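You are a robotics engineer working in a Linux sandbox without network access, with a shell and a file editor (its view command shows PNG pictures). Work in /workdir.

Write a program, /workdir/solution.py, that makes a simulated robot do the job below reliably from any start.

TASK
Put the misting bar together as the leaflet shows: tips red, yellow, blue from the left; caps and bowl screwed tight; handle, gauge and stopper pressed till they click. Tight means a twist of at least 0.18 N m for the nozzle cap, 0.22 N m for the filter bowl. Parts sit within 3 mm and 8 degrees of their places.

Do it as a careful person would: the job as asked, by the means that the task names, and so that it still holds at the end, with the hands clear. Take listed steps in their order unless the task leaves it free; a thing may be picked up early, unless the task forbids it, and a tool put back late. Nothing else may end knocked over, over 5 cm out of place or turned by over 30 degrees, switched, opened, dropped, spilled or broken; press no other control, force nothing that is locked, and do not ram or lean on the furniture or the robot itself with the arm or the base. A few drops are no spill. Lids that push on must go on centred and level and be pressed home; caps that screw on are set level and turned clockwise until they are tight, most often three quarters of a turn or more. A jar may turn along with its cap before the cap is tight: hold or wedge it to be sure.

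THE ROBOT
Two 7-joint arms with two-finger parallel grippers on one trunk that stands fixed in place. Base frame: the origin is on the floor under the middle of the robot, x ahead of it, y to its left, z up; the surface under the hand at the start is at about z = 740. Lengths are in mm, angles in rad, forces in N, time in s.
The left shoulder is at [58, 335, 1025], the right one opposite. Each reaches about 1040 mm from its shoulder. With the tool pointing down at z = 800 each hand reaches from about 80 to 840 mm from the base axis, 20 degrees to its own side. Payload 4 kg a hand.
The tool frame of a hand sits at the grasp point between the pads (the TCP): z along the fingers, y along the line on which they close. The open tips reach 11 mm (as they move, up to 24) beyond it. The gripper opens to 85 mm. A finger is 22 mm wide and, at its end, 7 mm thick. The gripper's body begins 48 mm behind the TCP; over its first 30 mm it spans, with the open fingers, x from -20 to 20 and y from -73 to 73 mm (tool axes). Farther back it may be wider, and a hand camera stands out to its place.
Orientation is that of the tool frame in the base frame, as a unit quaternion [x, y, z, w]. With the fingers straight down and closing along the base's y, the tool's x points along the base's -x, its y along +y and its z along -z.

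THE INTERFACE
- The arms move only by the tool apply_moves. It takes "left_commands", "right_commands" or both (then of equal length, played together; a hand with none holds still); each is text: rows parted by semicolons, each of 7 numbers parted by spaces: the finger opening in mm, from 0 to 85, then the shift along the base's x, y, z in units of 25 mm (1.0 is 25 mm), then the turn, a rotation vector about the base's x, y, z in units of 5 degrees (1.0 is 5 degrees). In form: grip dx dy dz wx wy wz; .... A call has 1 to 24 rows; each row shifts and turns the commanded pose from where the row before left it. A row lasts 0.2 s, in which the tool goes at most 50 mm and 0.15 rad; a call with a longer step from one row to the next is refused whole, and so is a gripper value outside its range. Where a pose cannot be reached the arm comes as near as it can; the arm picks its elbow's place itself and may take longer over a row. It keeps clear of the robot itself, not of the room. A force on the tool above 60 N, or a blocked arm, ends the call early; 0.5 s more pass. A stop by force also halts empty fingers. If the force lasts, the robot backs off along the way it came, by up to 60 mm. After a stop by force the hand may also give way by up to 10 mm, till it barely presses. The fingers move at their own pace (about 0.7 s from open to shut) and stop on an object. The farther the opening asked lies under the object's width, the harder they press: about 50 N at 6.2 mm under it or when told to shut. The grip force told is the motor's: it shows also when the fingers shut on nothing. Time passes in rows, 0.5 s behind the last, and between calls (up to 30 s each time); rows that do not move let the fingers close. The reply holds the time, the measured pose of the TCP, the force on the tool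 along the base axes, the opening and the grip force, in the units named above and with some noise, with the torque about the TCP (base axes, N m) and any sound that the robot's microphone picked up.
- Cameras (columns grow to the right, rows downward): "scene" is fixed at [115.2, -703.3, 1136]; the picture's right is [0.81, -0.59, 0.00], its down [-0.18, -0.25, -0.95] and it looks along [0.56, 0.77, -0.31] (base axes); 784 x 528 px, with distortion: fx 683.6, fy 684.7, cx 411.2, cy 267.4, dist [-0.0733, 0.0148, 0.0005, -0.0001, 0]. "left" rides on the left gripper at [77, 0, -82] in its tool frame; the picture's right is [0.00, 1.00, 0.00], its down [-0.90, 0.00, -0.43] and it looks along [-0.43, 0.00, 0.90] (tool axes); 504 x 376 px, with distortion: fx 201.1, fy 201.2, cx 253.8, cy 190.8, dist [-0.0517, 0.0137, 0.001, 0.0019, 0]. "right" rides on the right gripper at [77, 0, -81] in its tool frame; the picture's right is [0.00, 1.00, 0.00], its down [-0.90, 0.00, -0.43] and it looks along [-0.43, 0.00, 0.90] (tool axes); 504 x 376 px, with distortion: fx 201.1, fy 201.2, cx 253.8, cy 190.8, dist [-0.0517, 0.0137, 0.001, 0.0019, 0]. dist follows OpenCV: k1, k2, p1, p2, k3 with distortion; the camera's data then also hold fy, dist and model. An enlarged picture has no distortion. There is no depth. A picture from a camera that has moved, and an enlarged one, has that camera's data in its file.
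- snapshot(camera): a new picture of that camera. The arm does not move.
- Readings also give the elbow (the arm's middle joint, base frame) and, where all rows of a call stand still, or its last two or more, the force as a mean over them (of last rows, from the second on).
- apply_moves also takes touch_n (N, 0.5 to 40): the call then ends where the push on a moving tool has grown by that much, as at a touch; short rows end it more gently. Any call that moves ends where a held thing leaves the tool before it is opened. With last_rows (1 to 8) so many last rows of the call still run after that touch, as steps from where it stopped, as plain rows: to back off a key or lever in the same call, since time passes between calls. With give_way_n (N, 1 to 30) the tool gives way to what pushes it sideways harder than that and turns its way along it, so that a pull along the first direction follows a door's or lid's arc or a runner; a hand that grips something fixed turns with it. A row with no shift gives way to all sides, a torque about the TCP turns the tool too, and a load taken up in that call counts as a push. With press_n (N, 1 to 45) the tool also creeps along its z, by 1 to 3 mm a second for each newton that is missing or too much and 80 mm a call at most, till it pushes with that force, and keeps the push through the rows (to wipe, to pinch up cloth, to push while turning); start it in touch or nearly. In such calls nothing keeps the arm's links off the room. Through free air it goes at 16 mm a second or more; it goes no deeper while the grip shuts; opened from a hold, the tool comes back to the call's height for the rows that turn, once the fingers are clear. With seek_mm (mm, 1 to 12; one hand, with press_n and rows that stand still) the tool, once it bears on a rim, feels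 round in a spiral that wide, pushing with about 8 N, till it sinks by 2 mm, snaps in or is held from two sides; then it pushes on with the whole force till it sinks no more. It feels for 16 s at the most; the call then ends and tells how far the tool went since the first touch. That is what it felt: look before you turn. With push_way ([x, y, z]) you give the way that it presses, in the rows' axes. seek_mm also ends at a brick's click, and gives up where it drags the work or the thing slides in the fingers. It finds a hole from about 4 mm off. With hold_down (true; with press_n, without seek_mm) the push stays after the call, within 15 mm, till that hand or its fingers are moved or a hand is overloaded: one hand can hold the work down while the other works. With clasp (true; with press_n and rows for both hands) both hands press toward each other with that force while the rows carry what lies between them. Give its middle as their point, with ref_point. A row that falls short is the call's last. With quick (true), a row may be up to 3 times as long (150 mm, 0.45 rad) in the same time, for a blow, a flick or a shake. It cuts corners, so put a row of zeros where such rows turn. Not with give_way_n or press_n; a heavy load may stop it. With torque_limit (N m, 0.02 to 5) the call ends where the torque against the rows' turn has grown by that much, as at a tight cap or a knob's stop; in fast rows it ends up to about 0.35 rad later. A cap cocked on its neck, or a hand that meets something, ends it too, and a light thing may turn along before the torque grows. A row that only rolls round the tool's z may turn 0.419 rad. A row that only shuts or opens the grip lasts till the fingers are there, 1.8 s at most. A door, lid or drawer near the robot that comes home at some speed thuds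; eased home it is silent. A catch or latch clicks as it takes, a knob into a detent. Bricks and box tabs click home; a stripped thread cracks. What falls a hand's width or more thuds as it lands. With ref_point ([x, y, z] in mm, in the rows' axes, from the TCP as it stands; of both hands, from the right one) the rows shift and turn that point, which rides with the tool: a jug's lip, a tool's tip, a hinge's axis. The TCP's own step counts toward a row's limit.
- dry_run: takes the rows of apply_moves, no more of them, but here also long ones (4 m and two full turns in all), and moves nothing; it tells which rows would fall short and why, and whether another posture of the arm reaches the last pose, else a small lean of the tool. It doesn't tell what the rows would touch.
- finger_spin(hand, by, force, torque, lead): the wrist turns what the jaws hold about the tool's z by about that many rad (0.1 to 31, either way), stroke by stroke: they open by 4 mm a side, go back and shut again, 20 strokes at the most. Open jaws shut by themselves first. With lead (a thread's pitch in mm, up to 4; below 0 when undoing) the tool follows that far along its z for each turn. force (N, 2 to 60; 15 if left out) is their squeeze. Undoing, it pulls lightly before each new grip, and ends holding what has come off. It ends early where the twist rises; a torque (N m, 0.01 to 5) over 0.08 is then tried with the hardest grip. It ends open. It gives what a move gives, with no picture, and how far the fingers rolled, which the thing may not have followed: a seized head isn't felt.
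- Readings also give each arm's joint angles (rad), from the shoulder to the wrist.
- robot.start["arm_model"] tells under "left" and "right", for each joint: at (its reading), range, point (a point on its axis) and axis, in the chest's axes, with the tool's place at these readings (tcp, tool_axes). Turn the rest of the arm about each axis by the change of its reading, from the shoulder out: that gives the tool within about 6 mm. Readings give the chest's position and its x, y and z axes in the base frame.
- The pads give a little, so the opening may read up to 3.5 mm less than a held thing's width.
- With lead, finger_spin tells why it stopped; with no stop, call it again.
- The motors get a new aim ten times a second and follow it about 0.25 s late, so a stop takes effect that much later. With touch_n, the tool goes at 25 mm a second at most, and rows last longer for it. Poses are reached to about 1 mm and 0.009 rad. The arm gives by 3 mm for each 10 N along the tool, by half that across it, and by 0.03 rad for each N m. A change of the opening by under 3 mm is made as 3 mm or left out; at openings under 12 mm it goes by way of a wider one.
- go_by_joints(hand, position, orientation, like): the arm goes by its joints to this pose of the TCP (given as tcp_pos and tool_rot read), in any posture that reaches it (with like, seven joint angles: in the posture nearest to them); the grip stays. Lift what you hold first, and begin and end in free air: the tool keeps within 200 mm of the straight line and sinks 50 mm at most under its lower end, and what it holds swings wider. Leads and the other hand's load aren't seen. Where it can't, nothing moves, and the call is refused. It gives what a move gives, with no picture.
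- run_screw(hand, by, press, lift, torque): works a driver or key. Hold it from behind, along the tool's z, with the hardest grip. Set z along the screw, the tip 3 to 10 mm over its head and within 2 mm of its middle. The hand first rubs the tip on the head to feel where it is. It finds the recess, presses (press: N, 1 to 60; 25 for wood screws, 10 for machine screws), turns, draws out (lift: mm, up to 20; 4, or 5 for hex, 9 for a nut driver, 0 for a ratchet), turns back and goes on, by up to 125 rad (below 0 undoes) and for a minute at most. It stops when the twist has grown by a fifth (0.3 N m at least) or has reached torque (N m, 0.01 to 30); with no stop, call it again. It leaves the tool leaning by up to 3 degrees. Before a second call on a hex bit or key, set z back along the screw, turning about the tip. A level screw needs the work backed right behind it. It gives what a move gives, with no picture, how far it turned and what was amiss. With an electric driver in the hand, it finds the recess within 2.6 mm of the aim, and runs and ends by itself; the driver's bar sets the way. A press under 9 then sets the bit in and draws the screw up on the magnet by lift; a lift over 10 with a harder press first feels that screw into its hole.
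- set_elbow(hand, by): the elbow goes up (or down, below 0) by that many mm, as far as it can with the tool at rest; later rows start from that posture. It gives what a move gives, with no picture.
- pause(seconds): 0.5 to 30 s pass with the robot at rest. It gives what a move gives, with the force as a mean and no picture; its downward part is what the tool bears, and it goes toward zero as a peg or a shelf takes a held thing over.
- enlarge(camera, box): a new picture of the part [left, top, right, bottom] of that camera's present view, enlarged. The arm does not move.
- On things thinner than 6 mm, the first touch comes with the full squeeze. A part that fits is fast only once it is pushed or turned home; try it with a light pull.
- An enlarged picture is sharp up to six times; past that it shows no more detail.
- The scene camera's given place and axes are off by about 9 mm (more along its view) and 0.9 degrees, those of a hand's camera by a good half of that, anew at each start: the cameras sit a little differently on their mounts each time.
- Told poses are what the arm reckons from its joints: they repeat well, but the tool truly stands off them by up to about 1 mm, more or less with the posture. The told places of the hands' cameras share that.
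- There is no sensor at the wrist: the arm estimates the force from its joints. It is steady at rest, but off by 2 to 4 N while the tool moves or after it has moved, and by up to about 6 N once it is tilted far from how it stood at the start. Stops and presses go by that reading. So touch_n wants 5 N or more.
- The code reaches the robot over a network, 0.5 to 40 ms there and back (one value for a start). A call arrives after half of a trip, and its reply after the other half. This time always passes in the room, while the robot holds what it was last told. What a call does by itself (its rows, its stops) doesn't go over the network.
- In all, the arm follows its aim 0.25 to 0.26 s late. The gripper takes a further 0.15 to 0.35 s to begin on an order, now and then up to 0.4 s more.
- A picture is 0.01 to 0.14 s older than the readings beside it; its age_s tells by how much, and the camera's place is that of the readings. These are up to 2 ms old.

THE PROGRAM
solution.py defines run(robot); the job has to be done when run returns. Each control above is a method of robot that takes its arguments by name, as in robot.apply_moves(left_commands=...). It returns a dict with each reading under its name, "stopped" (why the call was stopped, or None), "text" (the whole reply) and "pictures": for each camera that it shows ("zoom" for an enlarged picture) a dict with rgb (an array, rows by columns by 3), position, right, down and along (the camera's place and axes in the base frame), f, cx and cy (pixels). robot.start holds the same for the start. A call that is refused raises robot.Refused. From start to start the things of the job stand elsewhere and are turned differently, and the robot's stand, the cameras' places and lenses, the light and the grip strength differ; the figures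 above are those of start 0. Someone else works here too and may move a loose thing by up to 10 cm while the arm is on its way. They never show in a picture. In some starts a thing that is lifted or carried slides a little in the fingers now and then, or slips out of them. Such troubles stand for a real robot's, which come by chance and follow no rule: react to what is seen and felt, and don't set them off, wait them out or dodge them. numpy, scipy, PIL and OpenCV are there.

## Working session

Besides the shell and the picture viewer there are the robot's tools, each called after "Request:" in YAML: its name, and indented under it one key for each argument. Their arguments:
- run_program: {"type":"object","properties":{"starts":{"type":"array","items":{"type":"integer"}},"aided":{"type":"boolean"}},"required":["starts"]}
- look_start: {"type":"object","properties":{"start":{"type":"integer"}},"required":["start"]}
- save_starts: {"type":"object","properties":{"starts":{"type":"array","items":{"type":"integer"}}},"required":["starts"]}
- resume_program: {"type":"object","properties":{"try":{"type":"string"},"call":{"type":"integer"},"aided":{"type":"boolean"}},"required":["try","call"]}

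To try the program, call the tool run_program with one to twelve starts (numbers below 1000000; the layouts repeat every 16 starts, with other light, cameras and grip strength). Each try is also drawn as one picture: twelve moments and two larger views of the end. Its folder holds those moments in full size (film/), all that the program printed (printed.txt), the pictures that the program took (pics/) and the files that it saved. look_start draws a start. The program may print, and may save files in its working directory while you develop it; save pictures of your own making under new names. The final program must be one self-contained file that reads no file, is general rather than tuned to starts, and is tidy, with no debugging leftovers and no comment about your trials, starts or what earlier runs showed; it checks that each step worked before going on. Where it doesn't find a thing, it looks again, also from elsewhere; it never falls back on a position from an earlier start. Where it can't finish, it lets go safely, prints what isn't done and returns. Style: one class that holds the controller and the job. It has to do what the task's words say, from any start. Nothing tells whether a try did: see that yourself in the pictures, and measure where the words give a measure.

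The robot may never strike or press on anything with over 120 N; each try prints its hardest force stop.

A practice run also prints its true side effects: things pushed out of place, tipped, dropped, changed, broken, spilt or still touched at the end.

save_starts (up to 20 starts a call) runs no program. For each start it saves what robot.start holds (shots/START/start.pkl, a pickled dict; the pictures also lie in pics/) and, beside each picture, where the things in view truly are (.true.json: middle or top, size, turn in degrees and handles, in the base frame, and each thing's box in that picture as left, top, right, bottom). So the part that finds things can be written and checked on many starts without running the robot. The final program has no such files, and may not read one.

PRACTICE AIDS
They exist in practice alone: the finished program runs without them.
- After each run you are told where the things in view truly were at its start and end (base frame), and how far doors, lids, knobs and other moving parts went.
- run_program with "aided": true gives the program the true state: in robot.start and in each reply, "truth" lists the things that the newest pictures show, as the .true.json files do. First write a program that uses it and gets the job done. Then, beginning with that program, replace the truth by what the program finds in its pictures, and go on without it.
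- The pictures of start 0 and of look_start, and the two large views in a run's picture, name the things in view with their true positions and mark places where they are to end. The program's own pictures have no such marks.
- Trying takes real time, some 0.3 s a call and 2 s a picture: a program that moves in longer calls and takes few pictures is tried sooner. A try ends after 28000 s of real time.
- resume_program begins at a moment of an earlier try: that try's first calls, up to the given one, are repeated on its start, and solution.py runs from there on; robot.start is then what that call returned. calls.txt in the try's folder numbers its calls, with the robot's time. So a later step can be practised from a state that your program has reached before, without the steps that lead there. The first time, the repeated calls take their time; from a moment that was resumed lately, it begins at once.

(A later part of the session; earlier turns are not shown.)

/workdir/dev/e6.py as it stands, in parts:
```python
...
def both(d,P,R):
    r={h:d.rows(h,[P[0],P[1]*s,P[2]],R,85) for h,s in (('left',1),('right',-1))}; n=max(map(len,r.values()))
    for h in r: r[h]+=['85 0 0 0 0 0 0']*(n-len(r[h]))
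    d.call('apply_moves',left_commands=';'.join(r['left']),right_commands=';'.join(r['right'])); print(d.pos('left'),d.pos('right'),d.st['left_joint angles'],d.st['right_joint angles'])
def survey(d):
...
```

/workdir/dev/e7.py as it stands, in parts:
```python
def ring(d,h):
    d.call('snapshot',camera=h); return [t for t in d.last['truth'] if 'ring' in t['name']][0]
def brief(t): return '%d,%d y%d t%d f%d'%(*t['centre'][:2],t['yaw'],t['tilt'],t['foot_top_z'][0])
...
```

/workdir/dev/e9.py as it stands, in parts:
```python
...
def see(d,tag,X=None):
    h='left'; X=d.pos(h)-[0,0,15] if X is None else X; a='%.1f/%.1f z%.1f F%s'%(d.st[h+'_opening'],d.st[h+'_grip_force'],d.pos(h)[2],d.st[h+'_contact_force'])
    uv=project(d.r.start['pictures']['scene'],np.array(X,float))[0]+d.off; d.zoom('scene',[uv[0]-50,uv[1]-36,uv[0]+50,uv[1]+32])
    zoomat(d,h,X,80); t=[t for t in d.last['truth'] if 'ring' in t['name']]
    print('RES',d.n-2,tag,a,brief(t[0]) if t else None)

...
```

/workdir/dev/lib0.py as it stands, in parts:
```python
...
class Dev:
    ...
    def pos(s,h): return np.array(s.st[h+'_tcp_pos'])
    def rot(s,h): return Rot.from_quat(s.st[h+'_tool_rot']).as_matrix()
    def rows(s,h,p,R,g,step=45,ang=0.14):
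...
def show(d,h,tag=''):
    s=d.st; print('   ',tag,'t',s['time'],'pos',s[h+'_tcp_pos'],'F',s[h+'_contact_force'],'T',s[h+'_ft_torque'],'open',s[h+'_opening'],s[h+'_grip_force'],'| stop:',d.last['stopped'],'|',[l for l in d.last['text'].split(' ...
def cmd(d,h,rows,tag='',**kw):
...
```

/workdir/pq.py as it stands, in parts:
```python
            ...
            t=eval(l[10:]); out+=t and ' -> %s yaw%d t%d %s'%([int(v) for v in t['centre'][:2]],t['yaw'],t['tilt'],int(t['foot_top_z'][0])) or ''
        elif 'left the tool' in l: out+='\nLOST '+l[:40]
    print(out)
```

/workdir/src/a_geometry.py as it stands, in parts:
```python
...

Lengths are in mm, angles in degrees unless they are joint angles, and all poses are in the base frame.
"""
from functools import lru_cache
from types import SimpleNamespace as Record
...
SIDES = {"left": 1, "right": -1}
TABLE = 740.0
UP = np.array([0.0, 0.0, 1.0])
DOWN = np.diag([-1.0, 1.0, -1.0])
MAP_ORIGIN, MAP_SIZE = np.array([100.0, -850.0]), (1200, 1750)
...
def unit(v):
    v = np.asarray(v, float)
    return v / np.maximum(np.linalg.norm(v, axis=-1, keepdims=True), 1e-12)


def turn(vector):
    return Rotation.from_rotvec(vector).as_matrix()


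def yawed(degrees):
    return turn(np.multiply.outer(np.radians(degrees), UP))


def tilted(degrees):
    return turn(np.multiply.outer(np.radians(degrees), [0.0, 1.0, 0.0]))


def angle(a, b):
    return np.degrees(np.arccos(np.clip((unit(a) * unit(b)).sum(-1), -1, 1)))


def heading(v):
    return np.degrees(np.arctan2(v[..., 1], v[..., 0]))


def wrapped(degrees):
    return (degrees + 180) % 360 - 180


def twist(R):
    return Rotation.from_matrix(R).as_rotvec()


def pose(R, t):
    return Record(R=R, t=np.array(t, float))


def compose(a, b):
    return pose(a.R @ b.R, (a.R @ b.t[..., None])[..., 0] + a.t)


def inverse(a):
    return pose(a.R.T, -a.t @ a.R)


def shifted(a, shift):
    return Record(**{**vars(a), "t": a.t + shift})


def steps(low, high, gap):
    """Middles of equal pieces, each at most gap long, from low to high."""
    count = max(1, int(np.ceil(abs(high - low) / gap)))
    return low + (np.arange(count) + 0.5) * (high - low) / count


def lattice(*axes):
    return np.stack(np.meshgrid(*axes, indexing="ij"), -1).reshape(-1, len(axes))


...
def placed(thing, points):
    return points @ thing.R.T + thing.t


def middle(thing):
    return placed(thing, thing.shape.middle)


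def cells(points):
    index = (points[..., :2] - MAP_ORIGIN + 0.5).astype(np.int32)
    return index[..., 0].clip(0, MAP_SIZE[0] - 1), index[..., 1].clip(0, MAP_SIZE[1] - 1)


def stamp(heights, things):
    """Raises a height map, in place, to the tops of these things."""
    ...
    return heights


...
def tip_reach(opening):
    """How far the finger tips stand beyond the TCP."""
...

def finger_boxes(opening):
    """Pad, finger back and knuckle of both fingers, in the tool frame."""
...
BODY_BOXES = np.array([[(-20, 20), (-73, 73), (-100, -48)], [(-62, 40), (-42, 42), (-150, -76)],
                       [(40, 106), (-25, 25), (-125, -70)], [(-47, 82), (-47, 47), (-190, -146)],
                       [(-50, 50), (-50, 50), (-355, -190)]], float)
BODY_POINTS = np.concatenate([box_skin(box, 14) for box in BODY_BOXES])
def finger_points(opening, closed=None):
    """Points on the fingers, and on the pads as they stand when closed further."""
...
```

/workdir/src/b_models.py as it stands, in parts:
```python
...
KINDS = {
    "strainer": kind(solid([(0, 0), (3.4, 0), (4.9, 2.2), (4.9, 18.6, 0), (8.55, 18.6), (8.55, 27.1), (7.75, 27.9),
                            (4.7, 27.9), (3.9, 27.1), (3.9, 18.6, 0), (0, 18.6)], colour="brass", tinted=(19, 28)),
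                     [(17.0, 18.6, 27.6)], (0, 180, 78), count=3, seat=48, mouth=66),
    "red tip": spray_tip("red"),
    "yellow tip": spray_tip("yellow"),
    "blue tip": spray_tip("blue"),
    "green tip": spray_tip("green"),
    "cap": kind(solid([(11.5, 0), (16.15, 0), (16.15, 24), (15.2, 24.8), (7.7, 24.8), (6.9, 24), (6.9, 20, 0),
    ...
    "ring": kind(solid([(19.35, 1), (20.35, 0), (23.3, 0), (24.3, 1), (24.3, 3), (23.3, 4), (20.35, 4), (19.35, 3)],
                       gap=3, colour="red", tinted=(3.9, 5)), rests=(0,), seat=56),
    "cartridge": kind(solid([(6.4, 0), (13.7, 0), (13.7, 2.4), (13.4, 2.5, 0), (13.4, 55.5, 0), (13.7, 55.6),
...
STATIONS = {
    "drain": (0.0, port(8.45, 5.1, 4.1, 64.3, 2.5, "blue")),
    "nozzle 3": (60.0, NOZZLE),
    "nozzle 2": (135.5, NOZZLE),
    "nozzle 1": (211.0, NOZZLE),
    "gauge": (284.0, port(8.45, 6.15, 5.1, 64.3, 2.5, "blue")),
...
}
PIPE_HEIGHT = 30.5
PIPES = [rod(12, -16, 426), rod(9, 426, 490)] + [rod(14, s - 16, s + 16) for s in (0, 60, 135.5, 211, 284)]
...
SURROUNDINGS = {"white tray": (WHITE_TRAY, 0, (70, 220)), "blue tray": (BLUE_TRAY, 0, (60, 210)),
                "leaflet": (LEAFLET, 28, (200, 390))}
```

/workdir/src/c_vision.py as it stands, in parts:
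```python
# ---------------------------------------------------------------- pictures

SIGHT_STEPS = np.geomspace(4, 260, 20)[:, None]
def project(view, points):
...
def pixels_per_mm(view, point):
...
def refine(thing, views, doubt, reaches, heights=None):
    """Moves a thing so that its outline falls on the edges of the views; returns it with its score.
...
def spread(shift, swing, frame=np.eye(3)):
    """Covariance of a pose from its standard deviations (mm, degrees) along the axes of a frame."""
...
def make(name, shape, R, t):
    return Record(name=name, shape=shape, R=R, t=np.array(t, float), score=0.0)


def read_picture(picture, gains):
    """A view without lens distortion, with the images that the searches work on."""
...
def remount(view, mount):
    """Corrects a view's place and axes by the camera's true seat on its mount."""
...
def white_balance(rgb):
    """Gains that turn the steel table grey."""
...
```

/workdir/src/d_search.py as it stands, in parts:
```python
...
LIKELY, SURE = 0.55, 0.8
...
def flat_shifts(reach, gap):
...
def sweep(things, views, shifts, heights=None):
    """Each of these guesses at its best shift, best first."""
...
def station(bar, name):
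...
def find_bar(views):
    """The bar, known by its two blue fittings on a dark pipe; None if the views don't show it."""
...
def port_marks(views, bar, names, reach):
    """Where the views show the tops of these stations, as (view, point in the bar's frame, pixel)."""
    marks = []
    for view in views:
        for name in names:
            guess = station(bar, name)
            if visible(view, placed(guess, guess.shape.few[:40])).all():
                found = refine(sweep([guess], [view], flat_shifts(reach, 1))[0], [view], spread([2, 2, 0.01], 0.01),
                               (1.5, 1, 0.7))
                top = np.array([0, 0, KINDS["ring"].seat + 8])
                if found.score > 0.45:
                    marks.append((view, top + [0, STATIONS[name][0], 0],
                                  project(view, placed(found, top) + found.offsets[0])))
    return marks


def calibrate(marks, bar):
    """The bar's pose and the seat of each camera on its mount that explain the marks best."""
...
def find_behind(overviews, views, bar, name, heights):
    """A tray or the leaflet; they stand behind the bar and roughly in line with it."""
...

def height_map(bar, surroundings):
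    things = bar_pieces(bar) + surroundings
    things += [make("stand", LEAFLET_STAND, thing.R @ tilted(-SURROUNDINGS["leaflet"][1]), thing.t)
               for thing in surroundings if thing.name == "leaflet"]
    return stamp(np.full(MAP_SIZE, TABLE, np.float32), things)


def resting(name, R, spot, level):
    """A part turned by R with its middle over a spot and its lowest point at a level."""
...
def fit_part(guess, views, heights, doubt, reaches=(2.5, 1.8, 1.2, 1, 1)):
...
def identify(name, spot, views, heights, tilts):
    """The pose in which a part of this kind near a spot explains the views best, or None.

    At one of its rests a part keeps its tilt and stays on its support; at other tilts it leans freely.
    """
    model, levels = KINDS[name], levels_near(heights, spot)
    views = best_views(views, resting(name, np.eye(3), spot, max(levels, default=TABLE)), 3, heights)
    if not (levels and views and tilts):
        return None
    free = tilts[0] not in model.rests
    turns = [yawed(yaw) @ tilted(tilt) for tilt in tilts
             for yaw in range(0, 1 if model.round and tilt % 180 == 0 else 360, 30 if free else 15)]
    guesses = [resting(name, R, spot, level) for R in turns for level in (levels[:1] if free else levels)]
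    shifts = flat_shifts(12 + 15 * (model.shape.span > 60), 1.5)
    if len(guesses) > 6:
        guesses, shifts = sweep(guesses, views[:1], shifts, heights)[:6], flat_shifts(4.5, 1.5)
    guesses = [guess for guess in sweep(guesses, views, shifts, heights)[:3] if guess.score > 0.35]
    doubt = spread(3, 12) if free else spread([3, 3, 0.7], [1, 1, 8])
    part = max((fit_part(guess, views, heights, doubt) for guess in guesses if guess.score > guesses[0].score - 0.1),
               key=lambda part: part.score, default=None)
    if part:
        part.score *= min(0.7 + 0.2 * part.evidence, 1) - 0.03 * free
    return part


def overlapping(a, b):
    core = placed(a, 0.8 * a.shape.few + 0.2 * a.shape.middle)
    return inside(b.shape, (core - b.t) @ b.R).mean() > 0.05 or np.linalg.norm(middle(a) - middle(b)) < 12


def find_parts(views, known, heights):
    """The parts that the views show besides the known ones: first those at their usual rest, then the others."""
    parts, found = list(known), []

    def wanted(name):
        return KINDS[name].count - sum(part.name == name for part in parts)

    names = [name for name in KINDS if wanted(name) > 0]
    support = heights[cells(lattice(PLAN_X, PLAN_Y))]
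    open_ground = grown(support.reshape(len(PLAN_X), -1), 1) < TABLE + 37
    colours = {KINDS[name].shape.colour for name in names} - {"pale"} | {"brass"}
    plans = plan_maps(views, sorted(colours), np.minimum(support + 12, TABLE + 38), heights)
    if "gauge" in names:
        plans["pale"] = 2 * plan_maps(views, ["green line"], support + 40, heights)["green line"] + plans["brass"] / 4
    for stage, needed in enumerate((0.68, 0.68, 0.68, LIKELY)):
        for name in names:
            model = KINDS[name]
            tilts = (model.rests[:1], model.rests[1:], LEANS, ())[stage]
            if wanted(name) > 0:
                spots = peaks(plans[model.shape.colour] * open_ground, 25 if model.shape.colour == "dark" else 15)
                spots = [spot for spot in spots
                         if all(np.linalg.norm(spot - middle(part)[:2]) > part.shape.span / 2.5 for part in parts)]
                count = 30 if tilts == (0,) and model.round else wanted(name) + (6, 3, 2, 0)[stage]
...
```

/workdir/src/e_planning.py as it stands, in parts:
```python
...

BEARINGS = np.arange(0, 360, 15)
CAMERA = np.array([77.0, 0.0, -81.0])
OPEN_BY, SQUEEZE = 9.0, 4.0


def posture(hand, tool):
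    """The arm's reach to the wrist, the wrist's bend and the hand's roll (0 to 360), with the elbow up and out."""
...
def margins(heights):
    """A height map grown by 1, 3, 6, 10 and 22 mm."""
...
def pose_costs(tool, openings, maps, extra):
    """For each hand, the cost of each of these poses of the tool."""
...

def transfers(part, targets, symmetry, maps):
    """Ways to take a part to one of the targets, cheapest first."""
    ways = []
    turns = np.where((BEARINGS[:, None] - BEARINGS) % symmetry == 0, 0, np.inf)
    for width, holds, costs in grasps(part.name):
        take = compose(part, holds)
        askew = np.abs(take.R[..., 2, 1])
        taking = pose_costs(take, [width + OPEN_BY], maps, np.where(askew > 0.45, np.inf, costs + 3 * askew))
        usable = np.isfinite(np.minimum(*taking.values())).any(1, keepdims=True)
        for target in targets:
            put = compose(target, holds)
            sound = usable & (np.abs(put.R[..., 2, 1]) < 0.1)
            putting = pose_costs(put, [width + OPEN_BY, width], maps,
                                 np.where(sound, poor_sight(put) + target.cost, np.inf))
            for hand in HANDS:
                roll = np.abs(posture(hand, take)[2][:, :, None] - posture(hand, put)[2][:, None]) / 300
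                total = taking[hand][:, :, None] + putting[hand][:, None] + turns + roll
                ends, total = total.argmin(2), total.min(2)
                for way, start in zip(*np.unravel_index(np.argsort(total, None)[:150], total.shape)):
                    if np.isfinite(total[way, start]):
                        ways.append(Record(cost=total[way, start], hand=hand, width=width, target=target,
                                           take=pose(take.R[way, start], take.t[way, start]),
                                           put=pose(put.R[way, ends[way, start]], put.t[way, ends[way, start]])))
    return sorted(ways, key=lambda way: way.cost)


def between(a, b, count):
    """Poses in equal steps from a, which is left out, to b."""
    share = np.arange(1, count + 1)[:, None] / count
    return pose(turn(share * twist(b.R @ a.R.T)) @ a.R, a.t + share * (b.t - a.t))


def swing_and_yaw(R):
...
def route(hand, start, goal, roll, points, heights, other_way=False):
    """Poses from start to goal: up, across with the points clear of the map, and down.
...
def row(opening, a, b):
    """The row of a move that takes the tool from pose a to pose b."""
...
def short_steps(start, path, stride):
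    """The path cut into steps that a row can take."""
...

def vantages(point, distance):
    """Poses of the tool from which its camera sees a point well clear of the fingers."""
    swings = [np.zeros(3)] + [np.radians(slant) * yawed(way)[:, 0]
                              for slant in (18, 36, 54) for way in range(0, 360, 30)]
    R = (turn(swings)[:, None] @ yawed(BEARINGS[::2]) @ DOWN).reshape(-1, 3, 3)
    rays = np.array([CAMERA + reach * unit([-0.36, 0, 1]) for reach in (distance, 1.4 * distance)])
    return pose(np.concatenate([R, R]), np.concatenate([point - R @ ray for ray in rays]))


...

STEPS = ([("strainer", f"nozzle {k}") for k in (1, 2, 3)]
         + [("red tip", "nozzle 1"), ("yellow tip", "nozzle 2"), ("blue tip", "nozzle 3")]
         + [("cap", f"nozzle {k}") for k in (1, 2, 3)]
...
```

```bash
cd /workdir && python3 - <<'E'
import re
p='src/e_planning.py'; s=open(p).read()

s=s.replace('''BEARINGS = np.arange(0, 360, 15)
CAMERA = np.array([77.0, 0.0, -81.0])
OPEN_BY, SQUEEZE = 9.0, 4.0
''','''BEARINGS = np.arange(0, 360, 15)
CAMERA = np.array([77.0, 0.0, -81.0])
OPEN_BY, SQUEEZE, HOVER = 9.0, 4.0, 45.0
RING_WALL, RING_RADIUS, RING_TILT = 7.7, 20.3, 22.0
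''')

i=s.index('def vantages(')
s=s[:i]+'''def vantage(point, R, distance):
    """The pose of the tool, turned by R, from which its camera sees a point well clear of the fingers."""
    return pose(R, point - R @ (CAMERA + distance * unit([-0.36, 0, 1])))


def vantages(point, distance, maps, earlier):
    """Ways to a clear view of a point that is unlike the earlier views."""
    swings = [np.zeros(3)] + [np.radians(slant) * yawed(way)[:, 0]
                              for slant in (18, 36, 54) for way in range(0, 360, 30)]
    tools = vantage(point, (turn(swings)[:, None] @ yawed(BEARINGS[::2]) @ DOWN).reshape(-1, 3, 3), distance)
    ways = unit(tools.t + tools.R @ CAMERA - point)
    lines = point + ways[:, None] * SIGHT_STEPS[8:]
    hidden = (lines[..., 2] < maps[1][cells(lines)] + 5).any(1)
    alike = sum(np.exp(-(angle(ways, view.eye - point) / 30) ** 2) for view in earlier)
    return visits(tools, 85, maps, 4 * hidden + 4 * alike + (angle(ways, UP) / 50) ** 2)


def free_spot(heights):
    """A place on the open table that both hands reach well."""
    room = cv2.distanceTransform((heights < TABLE + 1).astype(np.uint8), cv2.DIST_L2, 3)
    spots = lattice(np.arange(400.0, 640, 10), np.arange(-300.0, 301, 10), [TABLE])
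    return spots[(np.minimum(room[cells(spots)], 85) - np.linalg.norm(spots[:, :2] - [500, 0], axis=1) / 7).argmax()]


def as_target(thing, entry=0.0, base=None, cost=0.0):
    """A pose to put a part in: entry is how far it slides into its place, base the thing that takes it."""
    return Record(**{**vars(thing), "entry": entry, "base": base, "cost": cost})


def seat_of(bar, name, place):
    model, base = KINDS[name], station(bar, place)
    seat = make(name, model.shape, bar.R @ yawed(90 * (name == "handle")), base.t + model.seat * UP)
    return as_target(seat, model.mouth - model.seat, base)


def lay_bys(name, heights):
    """Poses in which a part can be put down on the open table."""
    spot = free_spot(heights)
    turns = [np.eye(3)] + [yawed(yaw) @ tilted(tilt) for tilt in KINDS[name].rests if 45 < tilt < 135
                           for yaw in (180, 135, 225, 90, 270)]
    return [as_target(resting(name, R, spot, TABLE), cost=2.0 + 2 * (R[2, 2] > 0.9 and len(turns) > 1)) for R in turns]


def detours(part, seat, maps):
    """Ways to put a part down so that it can be taken afresh; their costs include the way on to the seat."""
    stops, symmetry = lay_bys(part.name, maps[0]), KINDS[part.name].symmetry
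    for stop in stops:
        stop.cost += min((way.cost for way in transfers(stop, [seat], symmetry, maps)), default=np.inf)
    return transfers(part, [stop for stop in stops if np.isfinite(stop.cost)], symmetry, maps)


def landing(tool, load, target):
    """The pose of the tool, nearest to the given one, that puts its load in the target pose."""
    R, symmetry = tool.R @ load.R, KINDS[load.name].symmetry
    R = turn(unit(np.cross(R[:, 2], target.R[:, 2])) * np.radians(angle(R[:, 2], target.R[:, 2]))) @ R
    spin = heading(R[:, 0] @ target.R)
    return compose(pose(target.R @ yawed(round(spin / symmetry) * symmetry), target.t), inverse(load))


def hover(tool, part=None, entry=0.0):
    """The pose over the tool's at which the fingers, or the foot of their load, are well clear of a part's place."""
    top = placed(part, part.shape.few)[:, 2].max() if part else 0
    return shifted(tool, max(HOVER + entry, top + 45 - tool.t[2]) * UP)


def ring_presses(ring, maps):
    """Ways to press one side of the ring off its post with the closed fingers, so that the other side rises."""
    ways = []
    for bearing in BEARINGS:
        R = yawed(bearing) @ tilted(-np.arange(0, 25, 6.0))
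        tips = ring.t + yawed(bearing) @ [22.5, 0, -3.5] + 11 * R[:, :, 0] + tip_reach(0) * R[:, :, 2]
        tools = pose(np.concatenate([R @ DOWN, R @ yawed(180) @ DOWN]), np.concatenate([tips, tips]))
        for way in visits(tools, 0, maps):
            way.cost += (wrapped(bearing - heading(ring.t - [58, 335 * SIDES[way.hand], 0])) / 30) ** 2
            way.outcome = make("ring", ring.shape, yawed(bearing + 180) @ tilted(-RING_TILT),
                               ring.t + yawed(bearing) @ [3.5, 0, -1.8])
            ways.append(way)
    return sorted(ways, key=lambda way: way.cost)


def ring_transfers(ring, seat, maps):
    """Ways to take the ring by its wall, where that is highest, and to hold it slanting over its thread."""
    normal = ring.R[:, 2] * np.sign(ring.R[2, 2])
    slope, ways = angle(normal, UP), []
    raised = slope > 8
    frames = yawed([heading(-normal)] if raised else BEARINGS) @ tilted(-slope * raised)
    for lean in slope + np.arange(0, 25, 6.0) if raised else [0.0]:
        R = tilted(lean) @ yawed([90, -90]) @ DOWN
        holds = pose(R, [RING_RADIUS, 0, 2] + (4 - tip_reach(RING_WALL)) * R[:, :, 2])
        takes = compose(pose(frames[:, None], middle(ring) - 2 * frames[:, None, :, 2]), holds)
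        taking = pose_costs(shifted(takes, 3 * UP), [RING_WALL + OPEN_BY], maps, (max(lean - 25, 0) / 15) ** 2)
        slant = np.clip(lean + 2, 12, RING_TILT)
        drops = lattice(BEARINGS, [0.0, 3.5, 7.0])
        slants = yawed(drops[:, 0]) @ tilted(-slant)
        targets = pose(slants, seat.t + np.outer(26.2 - RING_RADIUS * slants[0, 2, 0] + drops[:, 1], UP)
                       - 2 * slants[:, :, 2] * [1, 1, 0])
        puts = compose(pose(targets.R[:, None], targets.t[:, None]), holds)
        putting = pose_costs(puts, [RING_WALL + 5.5, RING_WALL], maps, drops[:, 1:] / 2)
        for hand in HANDS:
            roll = np.abs(posture(hand, takes)[2][:, None] - posture(hand, puts)[2]) / 300
            total = taking[hand][:, None] + putting[hand] + roll
            for i, j, side in zip(*np.unravel_index(np.argsort(total, None)[:100], total.shape)):
                if np.isfinite(total[i, j, side]):
                    target = as_target(make("ring", ring.shape, targets.R[j], targets.t[j]), 0.0, seat.base)
                    ways.append(Record(cost=total[i, j, side], hand=hand, width=RING_WALL, target=target,
                                       take=pose(takes.R[i, side], takes.t[i, side]),
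                                       put=pose(puts.R[j, side], puts.t[j, side])))
    return sorted(ways, key=lambda way: way.cost)


STEPS = ([("strainer", f"nozzle {k}") for k in (1, 2, 3)]
         + [("red tip", "nozzle 1"), ("yellow tip", "nozzle 2"), ("blue tip", "nozzle 3")]
         + [("cap", f"nozzle {k}") for k in (1, 2, 3)]
         + [("ring", "filter"), ("cartridge", "filter"), ("bowl", "filter")]
         + [("handle", "valve"), ("gauge", "gauge"), ("stopper", "drain")])
# The least twist of the screwed parts in N m, and the opening at which the pads slip at about twice that.
THREADS = {"cap": (0.18, 0.0), "bowl": (0.22, 41.0)}
# The height over their foot at which the parts that click in are pressed.
CLICKS = {"handle": 15.3, "gauge": 42.0, "stopper": 32.0}


'''
s=s.replace('''def transfers(part,''','''def visits(tools, opening, maps, extra=0.0):
    """Ways that lead to one of these poses of the tool, cheapest first."""
    costs = pose_costs(tools, [opening], maps, extra)
    return sorted((Record(cost=costs[hand][k], hand=hand, take=pose(tools.R[k], tools.t[k]), put=None)
                   for hand in HANDS for k in np.flatnonzero(np.isfinite(costs[hand]))), key=lambda way: way.cost)


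def transfers(part,''')
open(p,'w').write(s)

p='src/a_geometry.py'; s=open(p).read()
s=s.replace('''def steps(low''','''def apart(a, b):
    """How far two poses differ, with a degree counting as 2 mm."""
    return np.linalg.norm(a.t - b.t) + 2 * np.degrees(np.linalg.norm(twist(a.R @ b.R.T)))


def steps(low''')
open(p,'w').write(s)

p='src/d_search.py'; s=open(p).read()
s=s.replace("top = np.array([0, 0, KINDS[\"ring\"].seat + 8])","top = np.array([0, 0, PORT_HEIGHT])")
s=s.replace('''    if part:
        part.score *= min(0.7 + 0.2 * part.evidence, 1) - 0.03 * free
    return part
''','''    if part:
        part.score *= min(0.7 + 0.2 * part.evidence, 1) - 0.03 * free
        part.leaning = free
    return part


def recognise(part, views, heights):
    """A part as close views show it: near the pose it was thought to have, unless another one fits clearly better."""
    doubt = spread([2.5, 2.5, 1.2], 8) if part.leaning else spread([3, 3, 0.5], [0.7, 0.7, 8])
    same = fit_part(sweep([part], views, flat_shifts(6, 1.5), heights)[0], views, heights, doubt)
    same.leaning = part.leaning
    rivals = (identify(part.name, middle(part), views, heights, (tilt,)) for tilt in KINDS[part.name].rests)
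    return max([same, *filter(None, rivals)], key=lambda option: option.score + 0.05 * (option is same))


def find_perched(seat, views, heights):
    """The pose of a part that sits in, or askew on, its place."""
    leans = [np.zeros(3)] + [np.radians(tilt) * yawed(way)[:, 0] for tilt in (15, 35) for way in range(0, 360, 45)]
    guesses = [make(seat.name, seat.shape, turn(lean) @ seat.R, seat.t + lift * UP)
               for lift in (0, 4, 8, 13, 18) for lean in leans]
    guesses = [seat] + sweep(guesses, views, flat_shifts(7.5, 1.5), heights)[:4]
    part = max((fit_part(guess, views, heights, spread(3, 12)) for guess in guesses), key=lambda part: part.score)
    part.leaning = True
    return part


def is_seated(part, seat):
    symmetry = KINDS[part.name].symmetry
    spin = (heading(part.R[:, 0] @ seat.R) + symmetry / 2) % symmetry - symmetry / 2
    return (np.linalg.norm(middle(part) - middle(seat)) < 3 and angle(part.R[:, 2], UP) < 7
            and (abs(spin) < 6.5 or symmetry < 90))
''')
open(p,'w').write(s)

p='src/c_vision.py'; s=open(p).read()
s=s.replace("t=np.array(t, float), score=0.0)","t=np.array(t, float), score=0.0, leaning=False)")
open(p,'w').write(s)
p='src/b_models.py'; s=open(p).read()
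s=s.replace("PIPE_HEIGHT = 30.5","PORT_HEIGHT, PIPE_HEIGHT = 64.0, 30.5")
s=s.replace("rests=(0,), seat=56),","rests=(0,), seat=56, mouth=56),")
open(p,'w').write(s)
E
cat > src/f_job.py <<'E'
# ---------------------------------------------------------------- the job

ATTEMPTS = 8
PARKING = {hand: pose(yawed(60 * side) @ DOWN, [330, 430 * side, 1080]) for hand, side in SIDES.items()}
# Place, yaw and forward tilt of the left hand as it surveys the table; the right hand mirrors them.
LOOKOUTS = [((440, 400, 1080), 25, 0), ((700, 280, 1060), 0, 15), ((470, 130, 1080), 0, 0)]
TILES = [[left, top, left + 200, top + 149] for top in (0, 105) for left in (0, 152, 304)]


class MistingBarJob:
    """Drives the robot, one hand at a time, and carries out the leaflet's steps.

    A step that doesn't go as planned raises RuntimeError; the part is then looked for and taken afresh.
    """

    def __init__(self, robot):
        self.robot, self.readings = robot, dict(robot.start)
        self.openings = dict.fromkeys(HANDS, 85.0)
        self.mounts = dict.fromkeys(HANDS, np.zeros(6))
        self.gains = {hand: white_balance(robot.start["pictures"][hand]["rgb"]) for hand in HANDS}
        self.load = None  # the part in the fingers, in the tool's frame
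        self.snaps = self.surveys = 0
        self.bar, self.ground = None, np.full(MAP_SIZE, TABLE + 150, np.float32)
        self.loose, self.fitted, self.done = [], {}, []
        self.lost_at = None
        self.first_views = {}
        for self.hand in HANDS:
            self.first_views[self.hand] = self.view(robot.start["pictures"][self.hand])

    # ------------------------------------------------------------ readings and moves

    def call(self, name, **arguments):
        reply = getattr(self.robot, name)(**arguments)
        self.readings.update(reply)
        self.snaps += any(line.startswith("heard") and "snap" in line for line in reply["text"].splitlines())
        return reply

    def reading(self, name):
        return np.array(self.readings[f"{self.hand}_{name}"], float)

    def tool(self):
        return pose(Rotation.from_quat(self.reading("tool_rot")).as_matrix(), self.reading("tcp_pos"))

    def roll(self):
        return np.degrees(self.reading("joint angles")[6]) + 180

    def rows(self, poses):
        rows = (row(self.openings[self.hand], a, b) for a, b in zip(poses, poses[1:]))
        return {f"{self.hand}_commands": ";".join(rows)}

    def stand(self, rows, **options):
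        self.call("apply_moves", **self.rows([self.tool()] * (rows + 1)), **options)

    def grip(self, opening):
        self.openings[self.hand] = opening
        self.stand(1)

    def holds(self, width):
        return -4.5 < self.reading("opening") - width < 2.5 and self.reading("grip_force") > 5

    def follow(self, path, stride=45.0, **options):
        """Moves the tool through the poses; tells whether a force stopped it on the way."""
        ahead = short_steps(self.tool(), path, stride)[1:]
        for _ in range(2 * len(ahead) + 1):
            poses = short_steps(self.tool(), ahead[:21], 49)[:24]
            stopped = self.call("apply_moves", **self.rows(poses + poses[-1:]), **options)["stopped"]
            if self.load and not self.holds(self.load.width):
                self.lost_at, self.load = self.tool().t, None
                raise RuntimeError("the part slipped out of the fingers")
            if stopped and "left the tool" not in stopped:
                return True
            if not stopped and apart(self.tool(), poses[-1]) > 16:
                raise RuntimeError("the arm fell short")
            gaps = [apart(self.tool() if stopped else poses[-1], stop) for stop in ahead[:21]]
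            ahead = ahead[int(np.argmin(gaps or [0])) + (not stopped):]
            if not ahead:
                break
        return False

    def sink(self, goal, force, leeway, stride=4.0):
        """Lowers the tool to the goal or to a touch, and tells how far above the goal it ends.

        A touch that comes more than the leeway too early counts only if it comes again at the same height.
        """
        last = np.inf
        for _ in range(6):
            over = shifted(goal, (self.tool().t[2] - goal.t[2] - 2) * UP)
            self.follow([over, goal], stride, touch_n=force)
            gap = self.tool().t[2] - goal.t[2]
            log('sink', gap, self.reading('contact_force'))  #DBG
            if gap < leeway or abs(gap - last) < 1.3:
                break
            last = gap
            self.follow([shifted(goal, (gap + 5) * UP)])
        return gap

    def heights(self, without=None):
        things = [thing for thing in self.loose + list(self.fitted.values()) if thing is not without]
        return stamp(self.ground.copy(), things)

    def path(self, start, goal, roll, load, heights, other_way=False):
        points = [BODY_POINTS[::3], finger_points(50)[::15], finger_points(0)[::30]]
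        points += [placed(load, load.shape.few[:80])] if load else []
        return route(self.hand, start, goal, roll, np.concatenate(points), heights, other_way)

    def in_reach(self, path):
        poses = [self.tool()]
        for stop in path:
            poses += [stop] if apart(stop, poses[-1]) > 0.2 else []
        try:
            return len(poses) == 1 or "every row is in reach" in self.call("dry_run", **self.rows(poses))["text"]
        except self.robot.Refused:
            return False

    def travel(self, goal, opening=None):
        """Takes the tool to a pose, over whatever stands in between."""
        heights = margins(self.heights())[-1]
        paths = (self.path(self.tool(), goal, self.roll(), self.load, heights, way) for way in (False, True))
        path = next(filter(self.in_reach, paths), None)
        if path is None:
            raise RuntimeError("the arm can't get there")
        if opening is not None:
            self.openings[self.hand] = opening
        if self.follow(path):
            raise RuntimeError("the arm met something")

    def park(self, afresh=False):
        """Takes the hand out of the way; afresh also brings the arm back to its first posture."""
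        parking = PARKING[self.hand]
        if apart(self.tool(), parking) > 20 and not afresh:
            with suppress(RuntimeError):
                self.travel(parking, 85)
        if apart(self.tool(), parking) > 20 or afresh:
            with suppress(RuntimeError):
                self.follow([shifted(self.tool(), max(1000 - self.tool().t[2], 0) * UP)])
            self.call("go_by_joints", hand=self.hand, position=parking.t.tolist(),
                      orientation=Rotation.from_matrix(parking.R).as_quat().tolist(),
                      like=self.first_views[self.hand].joints.tolist())

    def use(self, hand):
        if hand != self.hand:
            self.park()
            self.hand = hand

    def choose(self, ways, part=None):
        """The cheapest of the ways that the arm can go, with its hand in use; None if there is none."""
        heights, failed = margins(self.heights())[-1], []
        costs = {hand: min(way.cost for way in ways if way.hand == hand) + 0.6 * (hand != self.hand)
                 for hand in {way.hand for way in ways}}
        for hand in sorted(costs, key=costs.get):
            self.use(hand)
            for way in ways:
                tried = [other for other in failed if other.hand == hand]
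                if way.hand != hand or len(tried) > 15 or any(alike(way, other) for other in tried):
                    continue
                over = hover(way.take, part) if part else way.take
                path = self.path(self.tool(), over, self.roll(), None, heights) + [way.take]
                if way.put:
                    load = Record(shape=part.shape, **vars(compose(inverse(way.take), part)))
                    path += self.path(way.take, hover(way.put, entry=way.target.entry), posture(hand, way.take)[2],
                                      load, heights) + [way.put]
                if self.in_reach(path):
                    log('way', way.hand, way.cost, 'failed', len(failed), way.take, way.put)  #DBG
                    return way
                log('dry', way.hand, way.cost, way.take, way.put, self.readings['text'][:300])  #DBG
                failed.append(way)
        return None

    def go_to_one(self, ways, part=None, opening=85):
        """Goes to the cheapest of these poses that is in reach, or hovers there over a part."""
        way = self.choose(ways, part)
        if way is None:
            raise RuntimeError("no hand reaches the place")
        self.travel(hover(way.take, part) if part else way.take, opening)
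        return way

    # ------------------------------------------------------------ looking

    def view(self, picture):
        view = read_picture(picture, self.gains[self.hand])
        view.hand, view.tool, view.joints = self.hand, self.tool(), self.reading("joint angles")
        view.blockers = np.concatenate([finger_boxes(self.reading("opening")), BODY_BOXES[:1]]) + [-2, 2]
        remount(view, self.mounts[self.hand])
        return view

    def enlarged(self, box):
        return self.view(self.call("enlarge", camera=self.hand, box=[int(side) for side in box])["pictures"]["zoom"])

    def look(self, point, size):
        """An enlarged view around a point that shows about size mm from top to bottom."""
        first, tool = self.first_views[self.hand], self.tool()
        point = placed(first.tool, (point - tool.t) @ tool.R)
        frame = np.array(first.soft.shape[1::-1])
        half = np.clip(size * pixels_per_mm(first, point) / frame[1], 0.17, 1) * frame / 2
        centre = np.clip(project(first, point), half, frame - half)
        return self.enlarged(np.r_[centre - half, centre + half])

    def look_round(self, point, distance, take_views):
        """Views of a point from two sides."""
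        views = []
        for _ in range(2):
            self.go_to_one(vantages(point, distance, margins(self.heights()), views[-1:]))
            views += take_views()
        return views

    def tiles(self):
        return [self.enlarged(box) for box in TILES]

    def survey(self):
        """Looks over the whole table, each time from other places, and finds the bar, the trays and the parts."""
        shift = np.array([[0, 0, 0], [-40, 70, -40], [40, -50, -30]])[self.surveys % 3]
        self.surveys += 1
        overviews, tiles = [], []
        for hand in sorted(HANDS, key=lambda hand: hand != self.hand):
            self.use(hand)
            for place, yaw, tilt in LOOKOUTS:
                self.travel(pose(tilted(-tilt) @ yawed(yaw * SIDES[hand]) @ DOWN, (place + shift) * [1, SIDES[hand], 1]), 85)
                overviews.append(self.view(self.call("snapshot", camera=hand)["pictures"][hand]))
                tiles += self.tiles()
        if self.bar is None:
            self.locate_bar(tiles, overviews)
        bare = height_map(self.bar, [])
        found = [find_behind(overviews, overviews + tiles, self.bar, name, bare) for name in SURROUNDINGS]
        log('surroundings', found)  #DBG
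        self.ground, self.loose = height_map(self.bar, [thing for thing in found if thing]), []
        self.loose = find_parts(tiles, list(self.fitted.values()), self.heights())
        log('parts', self.loose)  #DBG

    def locate_bar(self, tiles, overviews):
        """Finds the bar, and from views of its ports all round also how the cameras truly sit on the hands."""
        bar, close_views = find_bar(tiles), []

        def adjust(bar, names, reach):
            marks = port_marks(tiles + close_views, bar, names, reach) if bar else []
            if len(marks) < 6:
                raise RuntimeError("the bar isn't to be seen")
            bar, self.mounts = calibrate(marks, bar)
            log('calibrated', len(marks), bar, self.mounts)  #DBG
            for view in tiles + overviews + close_views + list(self.first_views.values()):
                remount(view, self.mounts[view.hand])
            return bar

        bar = adjust(bar, ("drain", "gauge", "filter"), 16)
        for hand in sorted(HANDS, key=lambda hand: hand != self.hand):
            self.use(hand)
            ports = sorted((station(bar, name).t + PORT_HEIGHT * UP for name in ("nozzle 3", "nozzle 1", "valve")),
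                           key=lambda point: -SIDES[hand] * point[1])
            for yaw, distance in ((50, 290), (140, 230), (230, 250)):
                with suppress(RuntimeError):
                    self.travel(vantage(ports[0], yawed(yaw * SIDES[hand]) @ DOWN, distance))
                    close_views += [self.look(point, 190) for point in ports[:2]]
        self.bar = adjust(adjust(bar, STATIONS, 4.5), STATIONS, 2)

    def parts_of(self, name):
        """The loose parts of a kind; a lost part is first looked for where it was, then everywhere."""
        if self.lost_at is not None:
            spot, self.lost_at = np.r_[self.lost_at[:2], TABLE + 15], None
            with suppress(RuntimeError):
                views = self.look_round(spot, 300, self.tiles)
                found = find_parts(views, self.loose + list(self.fitted.values()), self.heights())
                log('found nearby', found)  #DBG
                self.loose += found
        if not any(part.name == name for part in self.loose):
            self.survey()
        parts = [part for part in self.loose if part.name == name]
        if not parts:
            raise RuntimeError("it isn't to be seen")
        return parts

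    def replace(self, part, by=None):
        """Notes that a loose part lies otherwise than was thought, or that it is gone."""
        self.loose = [other for other in self.loose if other is not part] + [by] * (by is not None)

    def confirm(self, part, take):
        """Looks at the part under the hand; returns it and the tool's pose for it, as it truly lies."""
        seen = recognise(part, [self.look(middle(part), part.shape.span + 25)], self.heights(part))
        log('confirm', part, seen)  #DBG
        if seen.score < LIKELY:
            self.lost_at = middle(part)
            self.replace(part)
            raise RuntimeError("it isn't where it was")
        self.replace(part, seen)
        corrected = compose(seen, compose(inverse(part), take))
        if apart(corrected, take) > 18 or np.linalg.norm(middle(seen) - middle(part)) > 5:
            raise RuntimeError("it lies otherwise than it seemed")
        return seen, corrected

    def true_shift(self, base):
        """By how much a thing on the bar is off its reckoned place, as this hand sees it from here."""
        view = self.look(base.t + min(base.shape.bounds[2, 1], PORT_HEIGHT) * UP, np.ptp(base.shape.bounds[0]) + 30)
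        view.slack = 0.1
        if self.load:
            points = placed(self.load, self.load.shape.few)
            view.blockers = np.concatenate([view.blockers, [np.c_[points.min(0) - 1, points.max(0) + 1]]])
        above = [part for part in self.fitted.values() if part.t[2] > base.t[2] and part.shape is not base.shape]
        heights = stamp(np.full(MAP_SIZE, TABLE, np.float32), above)
        seen = refine(base, [view], spread([1.5, 1.5, 0.2], 0.1), (3, 2, 1.4, 1, 0.8), heights)
        log('base', base.name, seen.t - base.t, seen.score, seen.evidence)  #DBG
        return (seen.t - base.t) * [1, 1, 0] * (seen.score > 0.4 and seen.evidence > 0.05)

    def measure_load(self):
        """Sees how the part truly sits in the fingers."""
        tool = self.tool()
        held = make(self.load.name, self.load.shape, **vars(compose(tool, self.load)))
        view = self.look(middle(held), held.shape.span + 20)
        view.slack = 0.1
        across = turn(np.radians(-37) * tool.R[:, 1]) @ tool.R
        guesses = [held, sweep([held], [view], flat_shifts(9, 1) @ across.T * [1, 1, 1])[0]]
        doubt = spread([2, 1.2, 1.5], [8 if held.name == "ring" else 1.5, 8, 3], tool.R)
        options = [fit_part(guess, [view], None, doubt, (3, 2.5, 1.8, 1.2, 1, 1)) for guess in guesses]
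        seen = options[int(options[1].score > options[0].score + 0.08)]
        log('load', held, options, 'shift', (middle(seen) - middle(held)) @ tool.R, 'turn', np.degrees(twist(seen.R @ held.R.T)) @ tool.R)  #DBG
        if seen.score > 0.4:
            vars(self.load).update(vars(compose(inverse(tool), seen)))

    def check_seat(self, seat):
        """Makes sure that the part just let go of sits in its place; else it counts as loose again."""
        heights = self.heights()
        view = self.look(middle(seat), seat.shape.span + 25)
        part = fit_part(seat, [view], heights, spread([1.5, 1.5, 1.5], [4, 4, 8]), (3.5, 2.5, 1.8, 1.2, 1, 1))
        log('seated', seat, part, is_seated(part, seat))  #DBG
        if part.score < 0.5 or not is_seated(part, seat):
            self.loose.append(seat)
            try:
                views = self.look_round(middle(seat), 210, lambda: [self.look(middle(seat), seat.shape.span + 45)])
            finally:
                self.replace(seat)
            part = find_perched(seat, views, heights)
            log('perched', part, is_seated(part, seat))  #DBG
            if part.score < 0.5:
                self.lost_at = seat.t
                raise RuntimeError("it didn't stay in its place")
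            if not is_seated(part, seat):
                self.loose.append(part)
                raise RuntimeError("it sits askew")

    # ------------------------------------------------------------ handling the parts

    def plan(self, parts, seat):
        """The best of these parts to take and the way to move it: to the seat, or first to a better position."""
        symmetry, ways = KINDS[seat.name].symmetry, []
        maps = [margins(self.heights(part)) for part in parts]
        for part, room in zip(parts, maps):
            found = ring_transfers(part, seat, room) if seat.name == "ring" else transfers(part, [seat], symmetry, room)
            ways.append(found)
        for limit in (6, np.inf):
            for k in sorted(range(len(parts)), key=lambda k: min((way.cost for way in ways[k]), default=np.inf)):
                if limit > 6 and seat.name != "ring":
                    ways[k] = sorted(ways[k] + detours(parts[k], seat, maps[k]), key=lambda way: way.cost)
                way = self.choose([way for way in ways[k] if way.cost < limit], parts[k])
                if way:
                    return parts[k], way
        return self.plan_to_make_room(parts[0])

    def plan_to_make_room(self, part):
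        """A neighbour that hems a part in, and the way to move it aside."""
        def distance(other):
            return np.linalg.norm(middle(other) - middle(part))

        for other in sorted(self.loose, key=distance):
            if 0 < distance(other) < 90 and other.name not in ("green tip", "ring"):
                maps = margins(self.heights(other))
                way = self.choose(transfers(other, lay_bys(other.name, self.heights()), 15, maps), other)
                if way:
                    return other, way
        self.park(afresh=True)
        raise RuntimeError("no hand gets hold of it")

    def take(self, part, way):
        self.travel(hover(way.take, part), way.width + OPEN_BY)
        part, way.take = self.confirm(part, way.take)
        free = self.sink(way.take, 9, 3, 5) < 3
        if free:
            self.grip(0 if part.name in (*CLICKS, "ring") else way.width - SQUEEZE)
        log('gripped', free, way.width, self.reading('opening'), self.reading('grip_force'), self.tool().t - way.take.t)  #DBG
        if not (free and self.holds(way.width)):
            self.let_go(way, part)
            self.lost_at = middle(part)
            self.replace(part)
            raise RuntimeError("the fingers didn't get hold of it")
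        self.replace(part)
        self.load = Record(name=part.name, shape=part.shape, width=way.width, **vars(compose(inverse(way.take), part)))
        self.load.t += (way.take.t - self.tool().t) @ way.take.R * [1, 0, 1]
        self.follow([shifted(self.tool(), 12 * UP)], 6)

    def let_go(self, way, part):
        self.load = None
        self.grip(way.width + (5.5 if part.name == "ring" else OPEN_BY))
        self.follow([hover(self.tool(), part)], 20)

    def put(self, way):
        """Sets the load in its target, aiming by sight and going down by touch; returns the target as it was seen."""
        target, leeway = way.target, 3.5
        for attempt in range(3):
            self.travel(hover(landing(way.put, self.load, target), entry=target.entry))
            self.measure_load()
            shift = self.true_shift(target.base) if target.base else np.zeros(3)
            goal = landing(self.tool(), self.load, shifted(target, shift))
            self.follow([shifted(goal, (target.entry + 14) * UP), shifted(goal, (target.entry + 7) * UP)], 20)
            beyond = 0 if self.load.name == "ring" else 4
            deepest = shifted(goal, -beyond * UP)
            gap = self.sink(deepest, 6, beyond + leeway, 2.5) - beyond
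            if gap > leeway and target.entry:
                self.stand(2, press_n=8, seek_mm=4, push_way=[0, 0, -1])
                log('seek', self.readings['text'][-400:], self.tool().t - goal.t)  #DBG
                gap = self.tool().t[2] - goal.t[2]
            log('put', target.name, attempt, 'gap', gap)  #DBG
            if gap < leeway or not target.base:
                return shifted(target, shift)
            self.follow([hover(self.tool())], 20)
        raise RuntimeError("it doesn't go in")

    def move(self, part, way):
        """Carries a part to the way's target; if that fails, it is put back where it was."""
        self.take(part, way)
        try:
            target = self.put(way)
        except RuntimeError:
            if self.load:
                self.travel(hover(way.take))
                self.sink(shifted(way.take, -3 * UP), 6, 6)
                self.let_go(way, part)
                self.loose.append(part)
            raise
        if target.name in CLICKS and target.base and angle(way.put.R[:, 2], -UP) < 20:
            self.stand(5, press_n=26, push_way=[0, 0, -1])
            log('pressed in grip', self.snaps, self.tool().t, self.reading('contact_force'))  #DBG
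            self.load = None
            self.follow([shifted(self.tool(), 1 * UP)])
        self.let_go(way, target)
        return target

    def raise_ring(self, ring):
        """Tips the ring on its post, where it lies too snug to be taken by its wall."""
        way = self.go_to_one(ring_presses(ring, margins(self.heights(ring))), ring, 0)
        seen, press = self.confirm(ring, way.take)
        self.follow([shifted(press, 16 * UP), shifted(press, 11 * UP)], 20)
        self.sink(press, 7, 2, 1.2)
        self.follow([shifted(self.tool(), 3 * unit((press.t - seen.t) * [1, 1, 0]) + 15 * UP), hover(press)], 15)
        view, heights = self.look(middle(seen), 75), self.heights(seen)
        tipped = shifted(way.outcome, seen.t - ring.t)
        options = [fit_part(guess, [view], heights, spread([3, 3, 0.8], [8, 8, 0.1]), (4, 3, 2, 1.2, 1))
                   for guess in (tipped, seen)]
        best = max(options, key=lambda option: option.score)
        best.leaning = True
        log('tipped', options)  #DBG
        self.replace(seen, best)

    def place(self, name, where):
        """Gets a part of this kind into its place on the bar."""
        seat = seat_of(self.bar, name, where)
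        if name.endswith("tip"):
            seat.base = self.fitted["strainer", where]
        for _ in range(ATTEMPTS):
            try:
                parts = self.parts_of(name)
                if name == "ring" and is_on_post(parts[0]):
                    self.raise_ring(parts[0])
                    continue
                target = self.move(*self.plan(parts, seat))
                if target.base is None:
                    self.loose.append(make(target.name, target.shape, target.R, target.t))
                    continue
                self.check_seat(shifted(seat, (target.t - seat.t) * [1, 1, 0] * (name != "ring")))
                self.fitted[name, where] = seat
                return seat
            except (RuntimeError, self.robot.Refused) as mishap:
                print(f"{name} for {where}: {mishap}")
                self.free_the_hand()
        raise RuntimeError("it couldn't be put in its place")

    def free_the_hand(self):
        """Sets down what the hand may still hold, and lifts it clear."""
        with suppress(RuntimeError):
            if self.load:
                self.sink(shifted(self.tool(), (TABLE - self.tool().t[2]) * UP), 7, 0)
        with suppress(RuntimeError):
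            if self.load or self.reading("grip_force") > 5 and self.reading("opening") > 3:
                self.lost_at, self.load = self.tool().t, None
                self.grip(min(self.reading("opening") + OPEN_BY + 3, 85))
            self.follow([shifted(self.tool(), max(TABLE + 170 - self.tool().t[2], 0) * UP)], 20)

    def twist_by(self, degrees, stride, rest=0, **options):
        """Turns the tool clockwise about the vertical; tells whether a rising torque stopped it."""
        count, start = int(np.ceil(abs(degrees) / stride)), self.tool()
        poses = [pose(R @ start.R, start.t) for R in yawed(np.linspace(0, -degrees, count + 1))]
        stopped = self.call("apply_moves", **self.rows(poses + poses[-1:] * rest), **options)["stopped"]
        return bool(stopped) and "torque" in stopped

    def screw(self, seat):
        """Turns a part down its thread, stroke by stroke, until it resists with well over the twist asked for."""
        (needed, squeeze), width = THREADS[seat.name], KINDS[seat.name].grips[0][0]
        top = seat.t + seat.shape.bounds[2, 1] * UP
        grips = pose(yawed(BEARINGS) @ DOWN, np.tile(top + (tip_reach(width) - 18) * UP, (len(BEARINGS), 1)))
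        ways = visits(grips, width + 14, margins(self.heights(seat)))
        for way in ways:
            way.cost += SIDES[way.hand] * posture(way.hand, way.take)[2] / 400 - (way.hand == "left") * 0.9
        way = self.go_to_one(sorted(ways, key=lambda way: way.cost), seat, width + 14)
        centre, sunk = way.take.t + self.true_shift(seat), 0.0
        for _ in range(9):
            self.twist_by(SIDES[self.hand] * (180 - self.roll()) - 144 - 1e-3, 22)
            self.follow([pose(yawed(swing_and_yaw(self.tool().R)[1]) @ DOWN, centre - sunk * UP)], 12)
            self.grip(squeeze)
            if not self.holds(width):
                raise RuntimeError("it isn't on its thread")
            idle = self.reading("ft_torque")[2]
            stopped = self.twist_by(270, 13, press_n=4, torque_limit=1.7 * needed)
            sunk = min(sunk + 1.5, 6)
            log('stroke', stopped, idle, self.tool().t, self.reading('ft_torque'), self.roll())  #DBG
            tight = (stopped or self.reading("ft_torque")[2] > needed) and self.tighten(needed)
            self.grip(width + 14)
            if tight:
                break
        self.follow([hover(self.tool(), seat)], 20)
        if not tight:
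            raise RuntimeError("it doesn't get tight")
        seat.t = seat.t - THREAD_DEPTH * UP
        part = fit_part(seat, [self.look(middle(seat), seat.shape.span + 25)], self.heights(seat),
                        spread([0.7, 0.7, 3], 3), (4, 2.5, 1.8, 1.2, 1))
        log('screwed', seat, part)  #DBG

    def tighten(self, needed):
        """Turns on in small steps; tells whether the twist stays well over what is needed."""
        twists = []
        while len(twists) < 9:
            self.twist_by(3.5, 4, rest=2)
            twists.append(self.reading("ft_torque")[2])
            log('twist', twists[-1], self.reading('grip_force'))  #DBG
            if len(twists) > 2 and np.mean(twists[-3:]) > 1.7 * needed:
                return True
        return np.mean(twists[-6:]) > 1.3 * needed

    def click(self, seat, snaps):
        """Presses on a part with the closed fingers until it has clicked."""
        top = seat.t + CLICKS[seat.name] * UP
        turns = seat.R @ yawed([0, 180] if seat.name == "handle" else BEARINGS) @ DOWN
        R = (turn(np.radians([0, 10, 20])[:, None] * seat.R[:, 1] * -1)[:, None] @ turns).reshape(-1, 3, 3)
        presses = pose(R, top - tip_reach(0) * R[:, :, 2])
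        for force in (32, 45, 45):
            if self.snaps > snaps:
                return
            ways = visits(presses, 0, margins(self.heights(seat)), angle(R[:, :, 2], -UP) / 4)
            press = shifted(self.go_to_one(ways, seat, 0).take, self.true_shift(seat))
            self.follow([shifted(press, 20 * UP), shifted(press, 12 * UP)], 20)
            self.sink(shifted(press, -4 * UP), 7, 7, 2.5)
            self.stand(6, press_n=force, push_way=[0, 0, -1])
            log('pressed', force, self.snaps, self.tool().t - press.t, self.reading('contact_force'))  #DBG
            self.follow([shifted(press, 15 * UP), hover(press, seat)], 15)
        if self.snaps == snaps:
            raise RuntimeError("it doesn't click")

    def carry_out(self, name, where):
        snaps = self.snaps
        seat = self.place(name, where)
        if name in THREADS:
            self.screw(seat)
        if name in CLICKS:
            self.click(seat, snaps)
        self.done.append((name, where))

    def run(self):
        for self.hand in HANDS:
            self.park()
        for _ in range(3):
            if self.bar is None:
                with suppress(RuntimeError, self.robot.Refused):
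                    self.survey()
        self.work()

    def work(self):
        given_up = set()
        for name, where in STEPS if self.bar else ():
            if where not in given_up and (name, where) not in self.done:
                try:
                    self.carry_out(name, where)
                except (RuntimeError, self.robot.Refused) as mishap:
                    print(f"{name} for {where}: {mishap}")
                    given_up.add(where)
                    self.free_the_hand()
        with suppress(self.robot.Refused):
            self.park()
        left = [f"{name} at {where}" for name, where in STEPS if (name, where) not in self.done]
        print("Not done: " + ", ".join(left) if left else "The misting bar is complete.")


def run(robot):
    MistingBarJob(robot).run()
E
python3 - <<'E'
p='/workdir/src/a_geometry.py'; s=open(p).read()
s=s.replace("from functools import","from contextlib import suppress\nfrom functools import")
open(p,'w').write(s)
p='/workdir/src/e_planning.py'; s=open(p).read()
s=s.replace('''def between(a''','''def alike(a, b):
    """Whether two ways ask nearly the same of the arm."""
    return all(apart(p, q) < 45 for p, q in ((a.take, b.take), (a.put, b.put)) if p and q)


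def between(a''')
s=s.replace('''def ring_presses(''','''def is_on_post(ring):
    return ring.t[2] > TABLE + 30 and middle(ring)[2] < TABLE + 40 and abs(ring.R[2, 2]) > 0.965


def ring_presses(''')
s=s.replace('''# The height over their foot''','''THREAD_DEPTH = 6.0
# The height over their foot''')
open(p,'w').write(s)
E
grep -n "heard" runs/009_start80/log.txt | head -3 | cut -c1-400; grep -rn "Refused" dev/*.py | head
```

```text
(no output)
```

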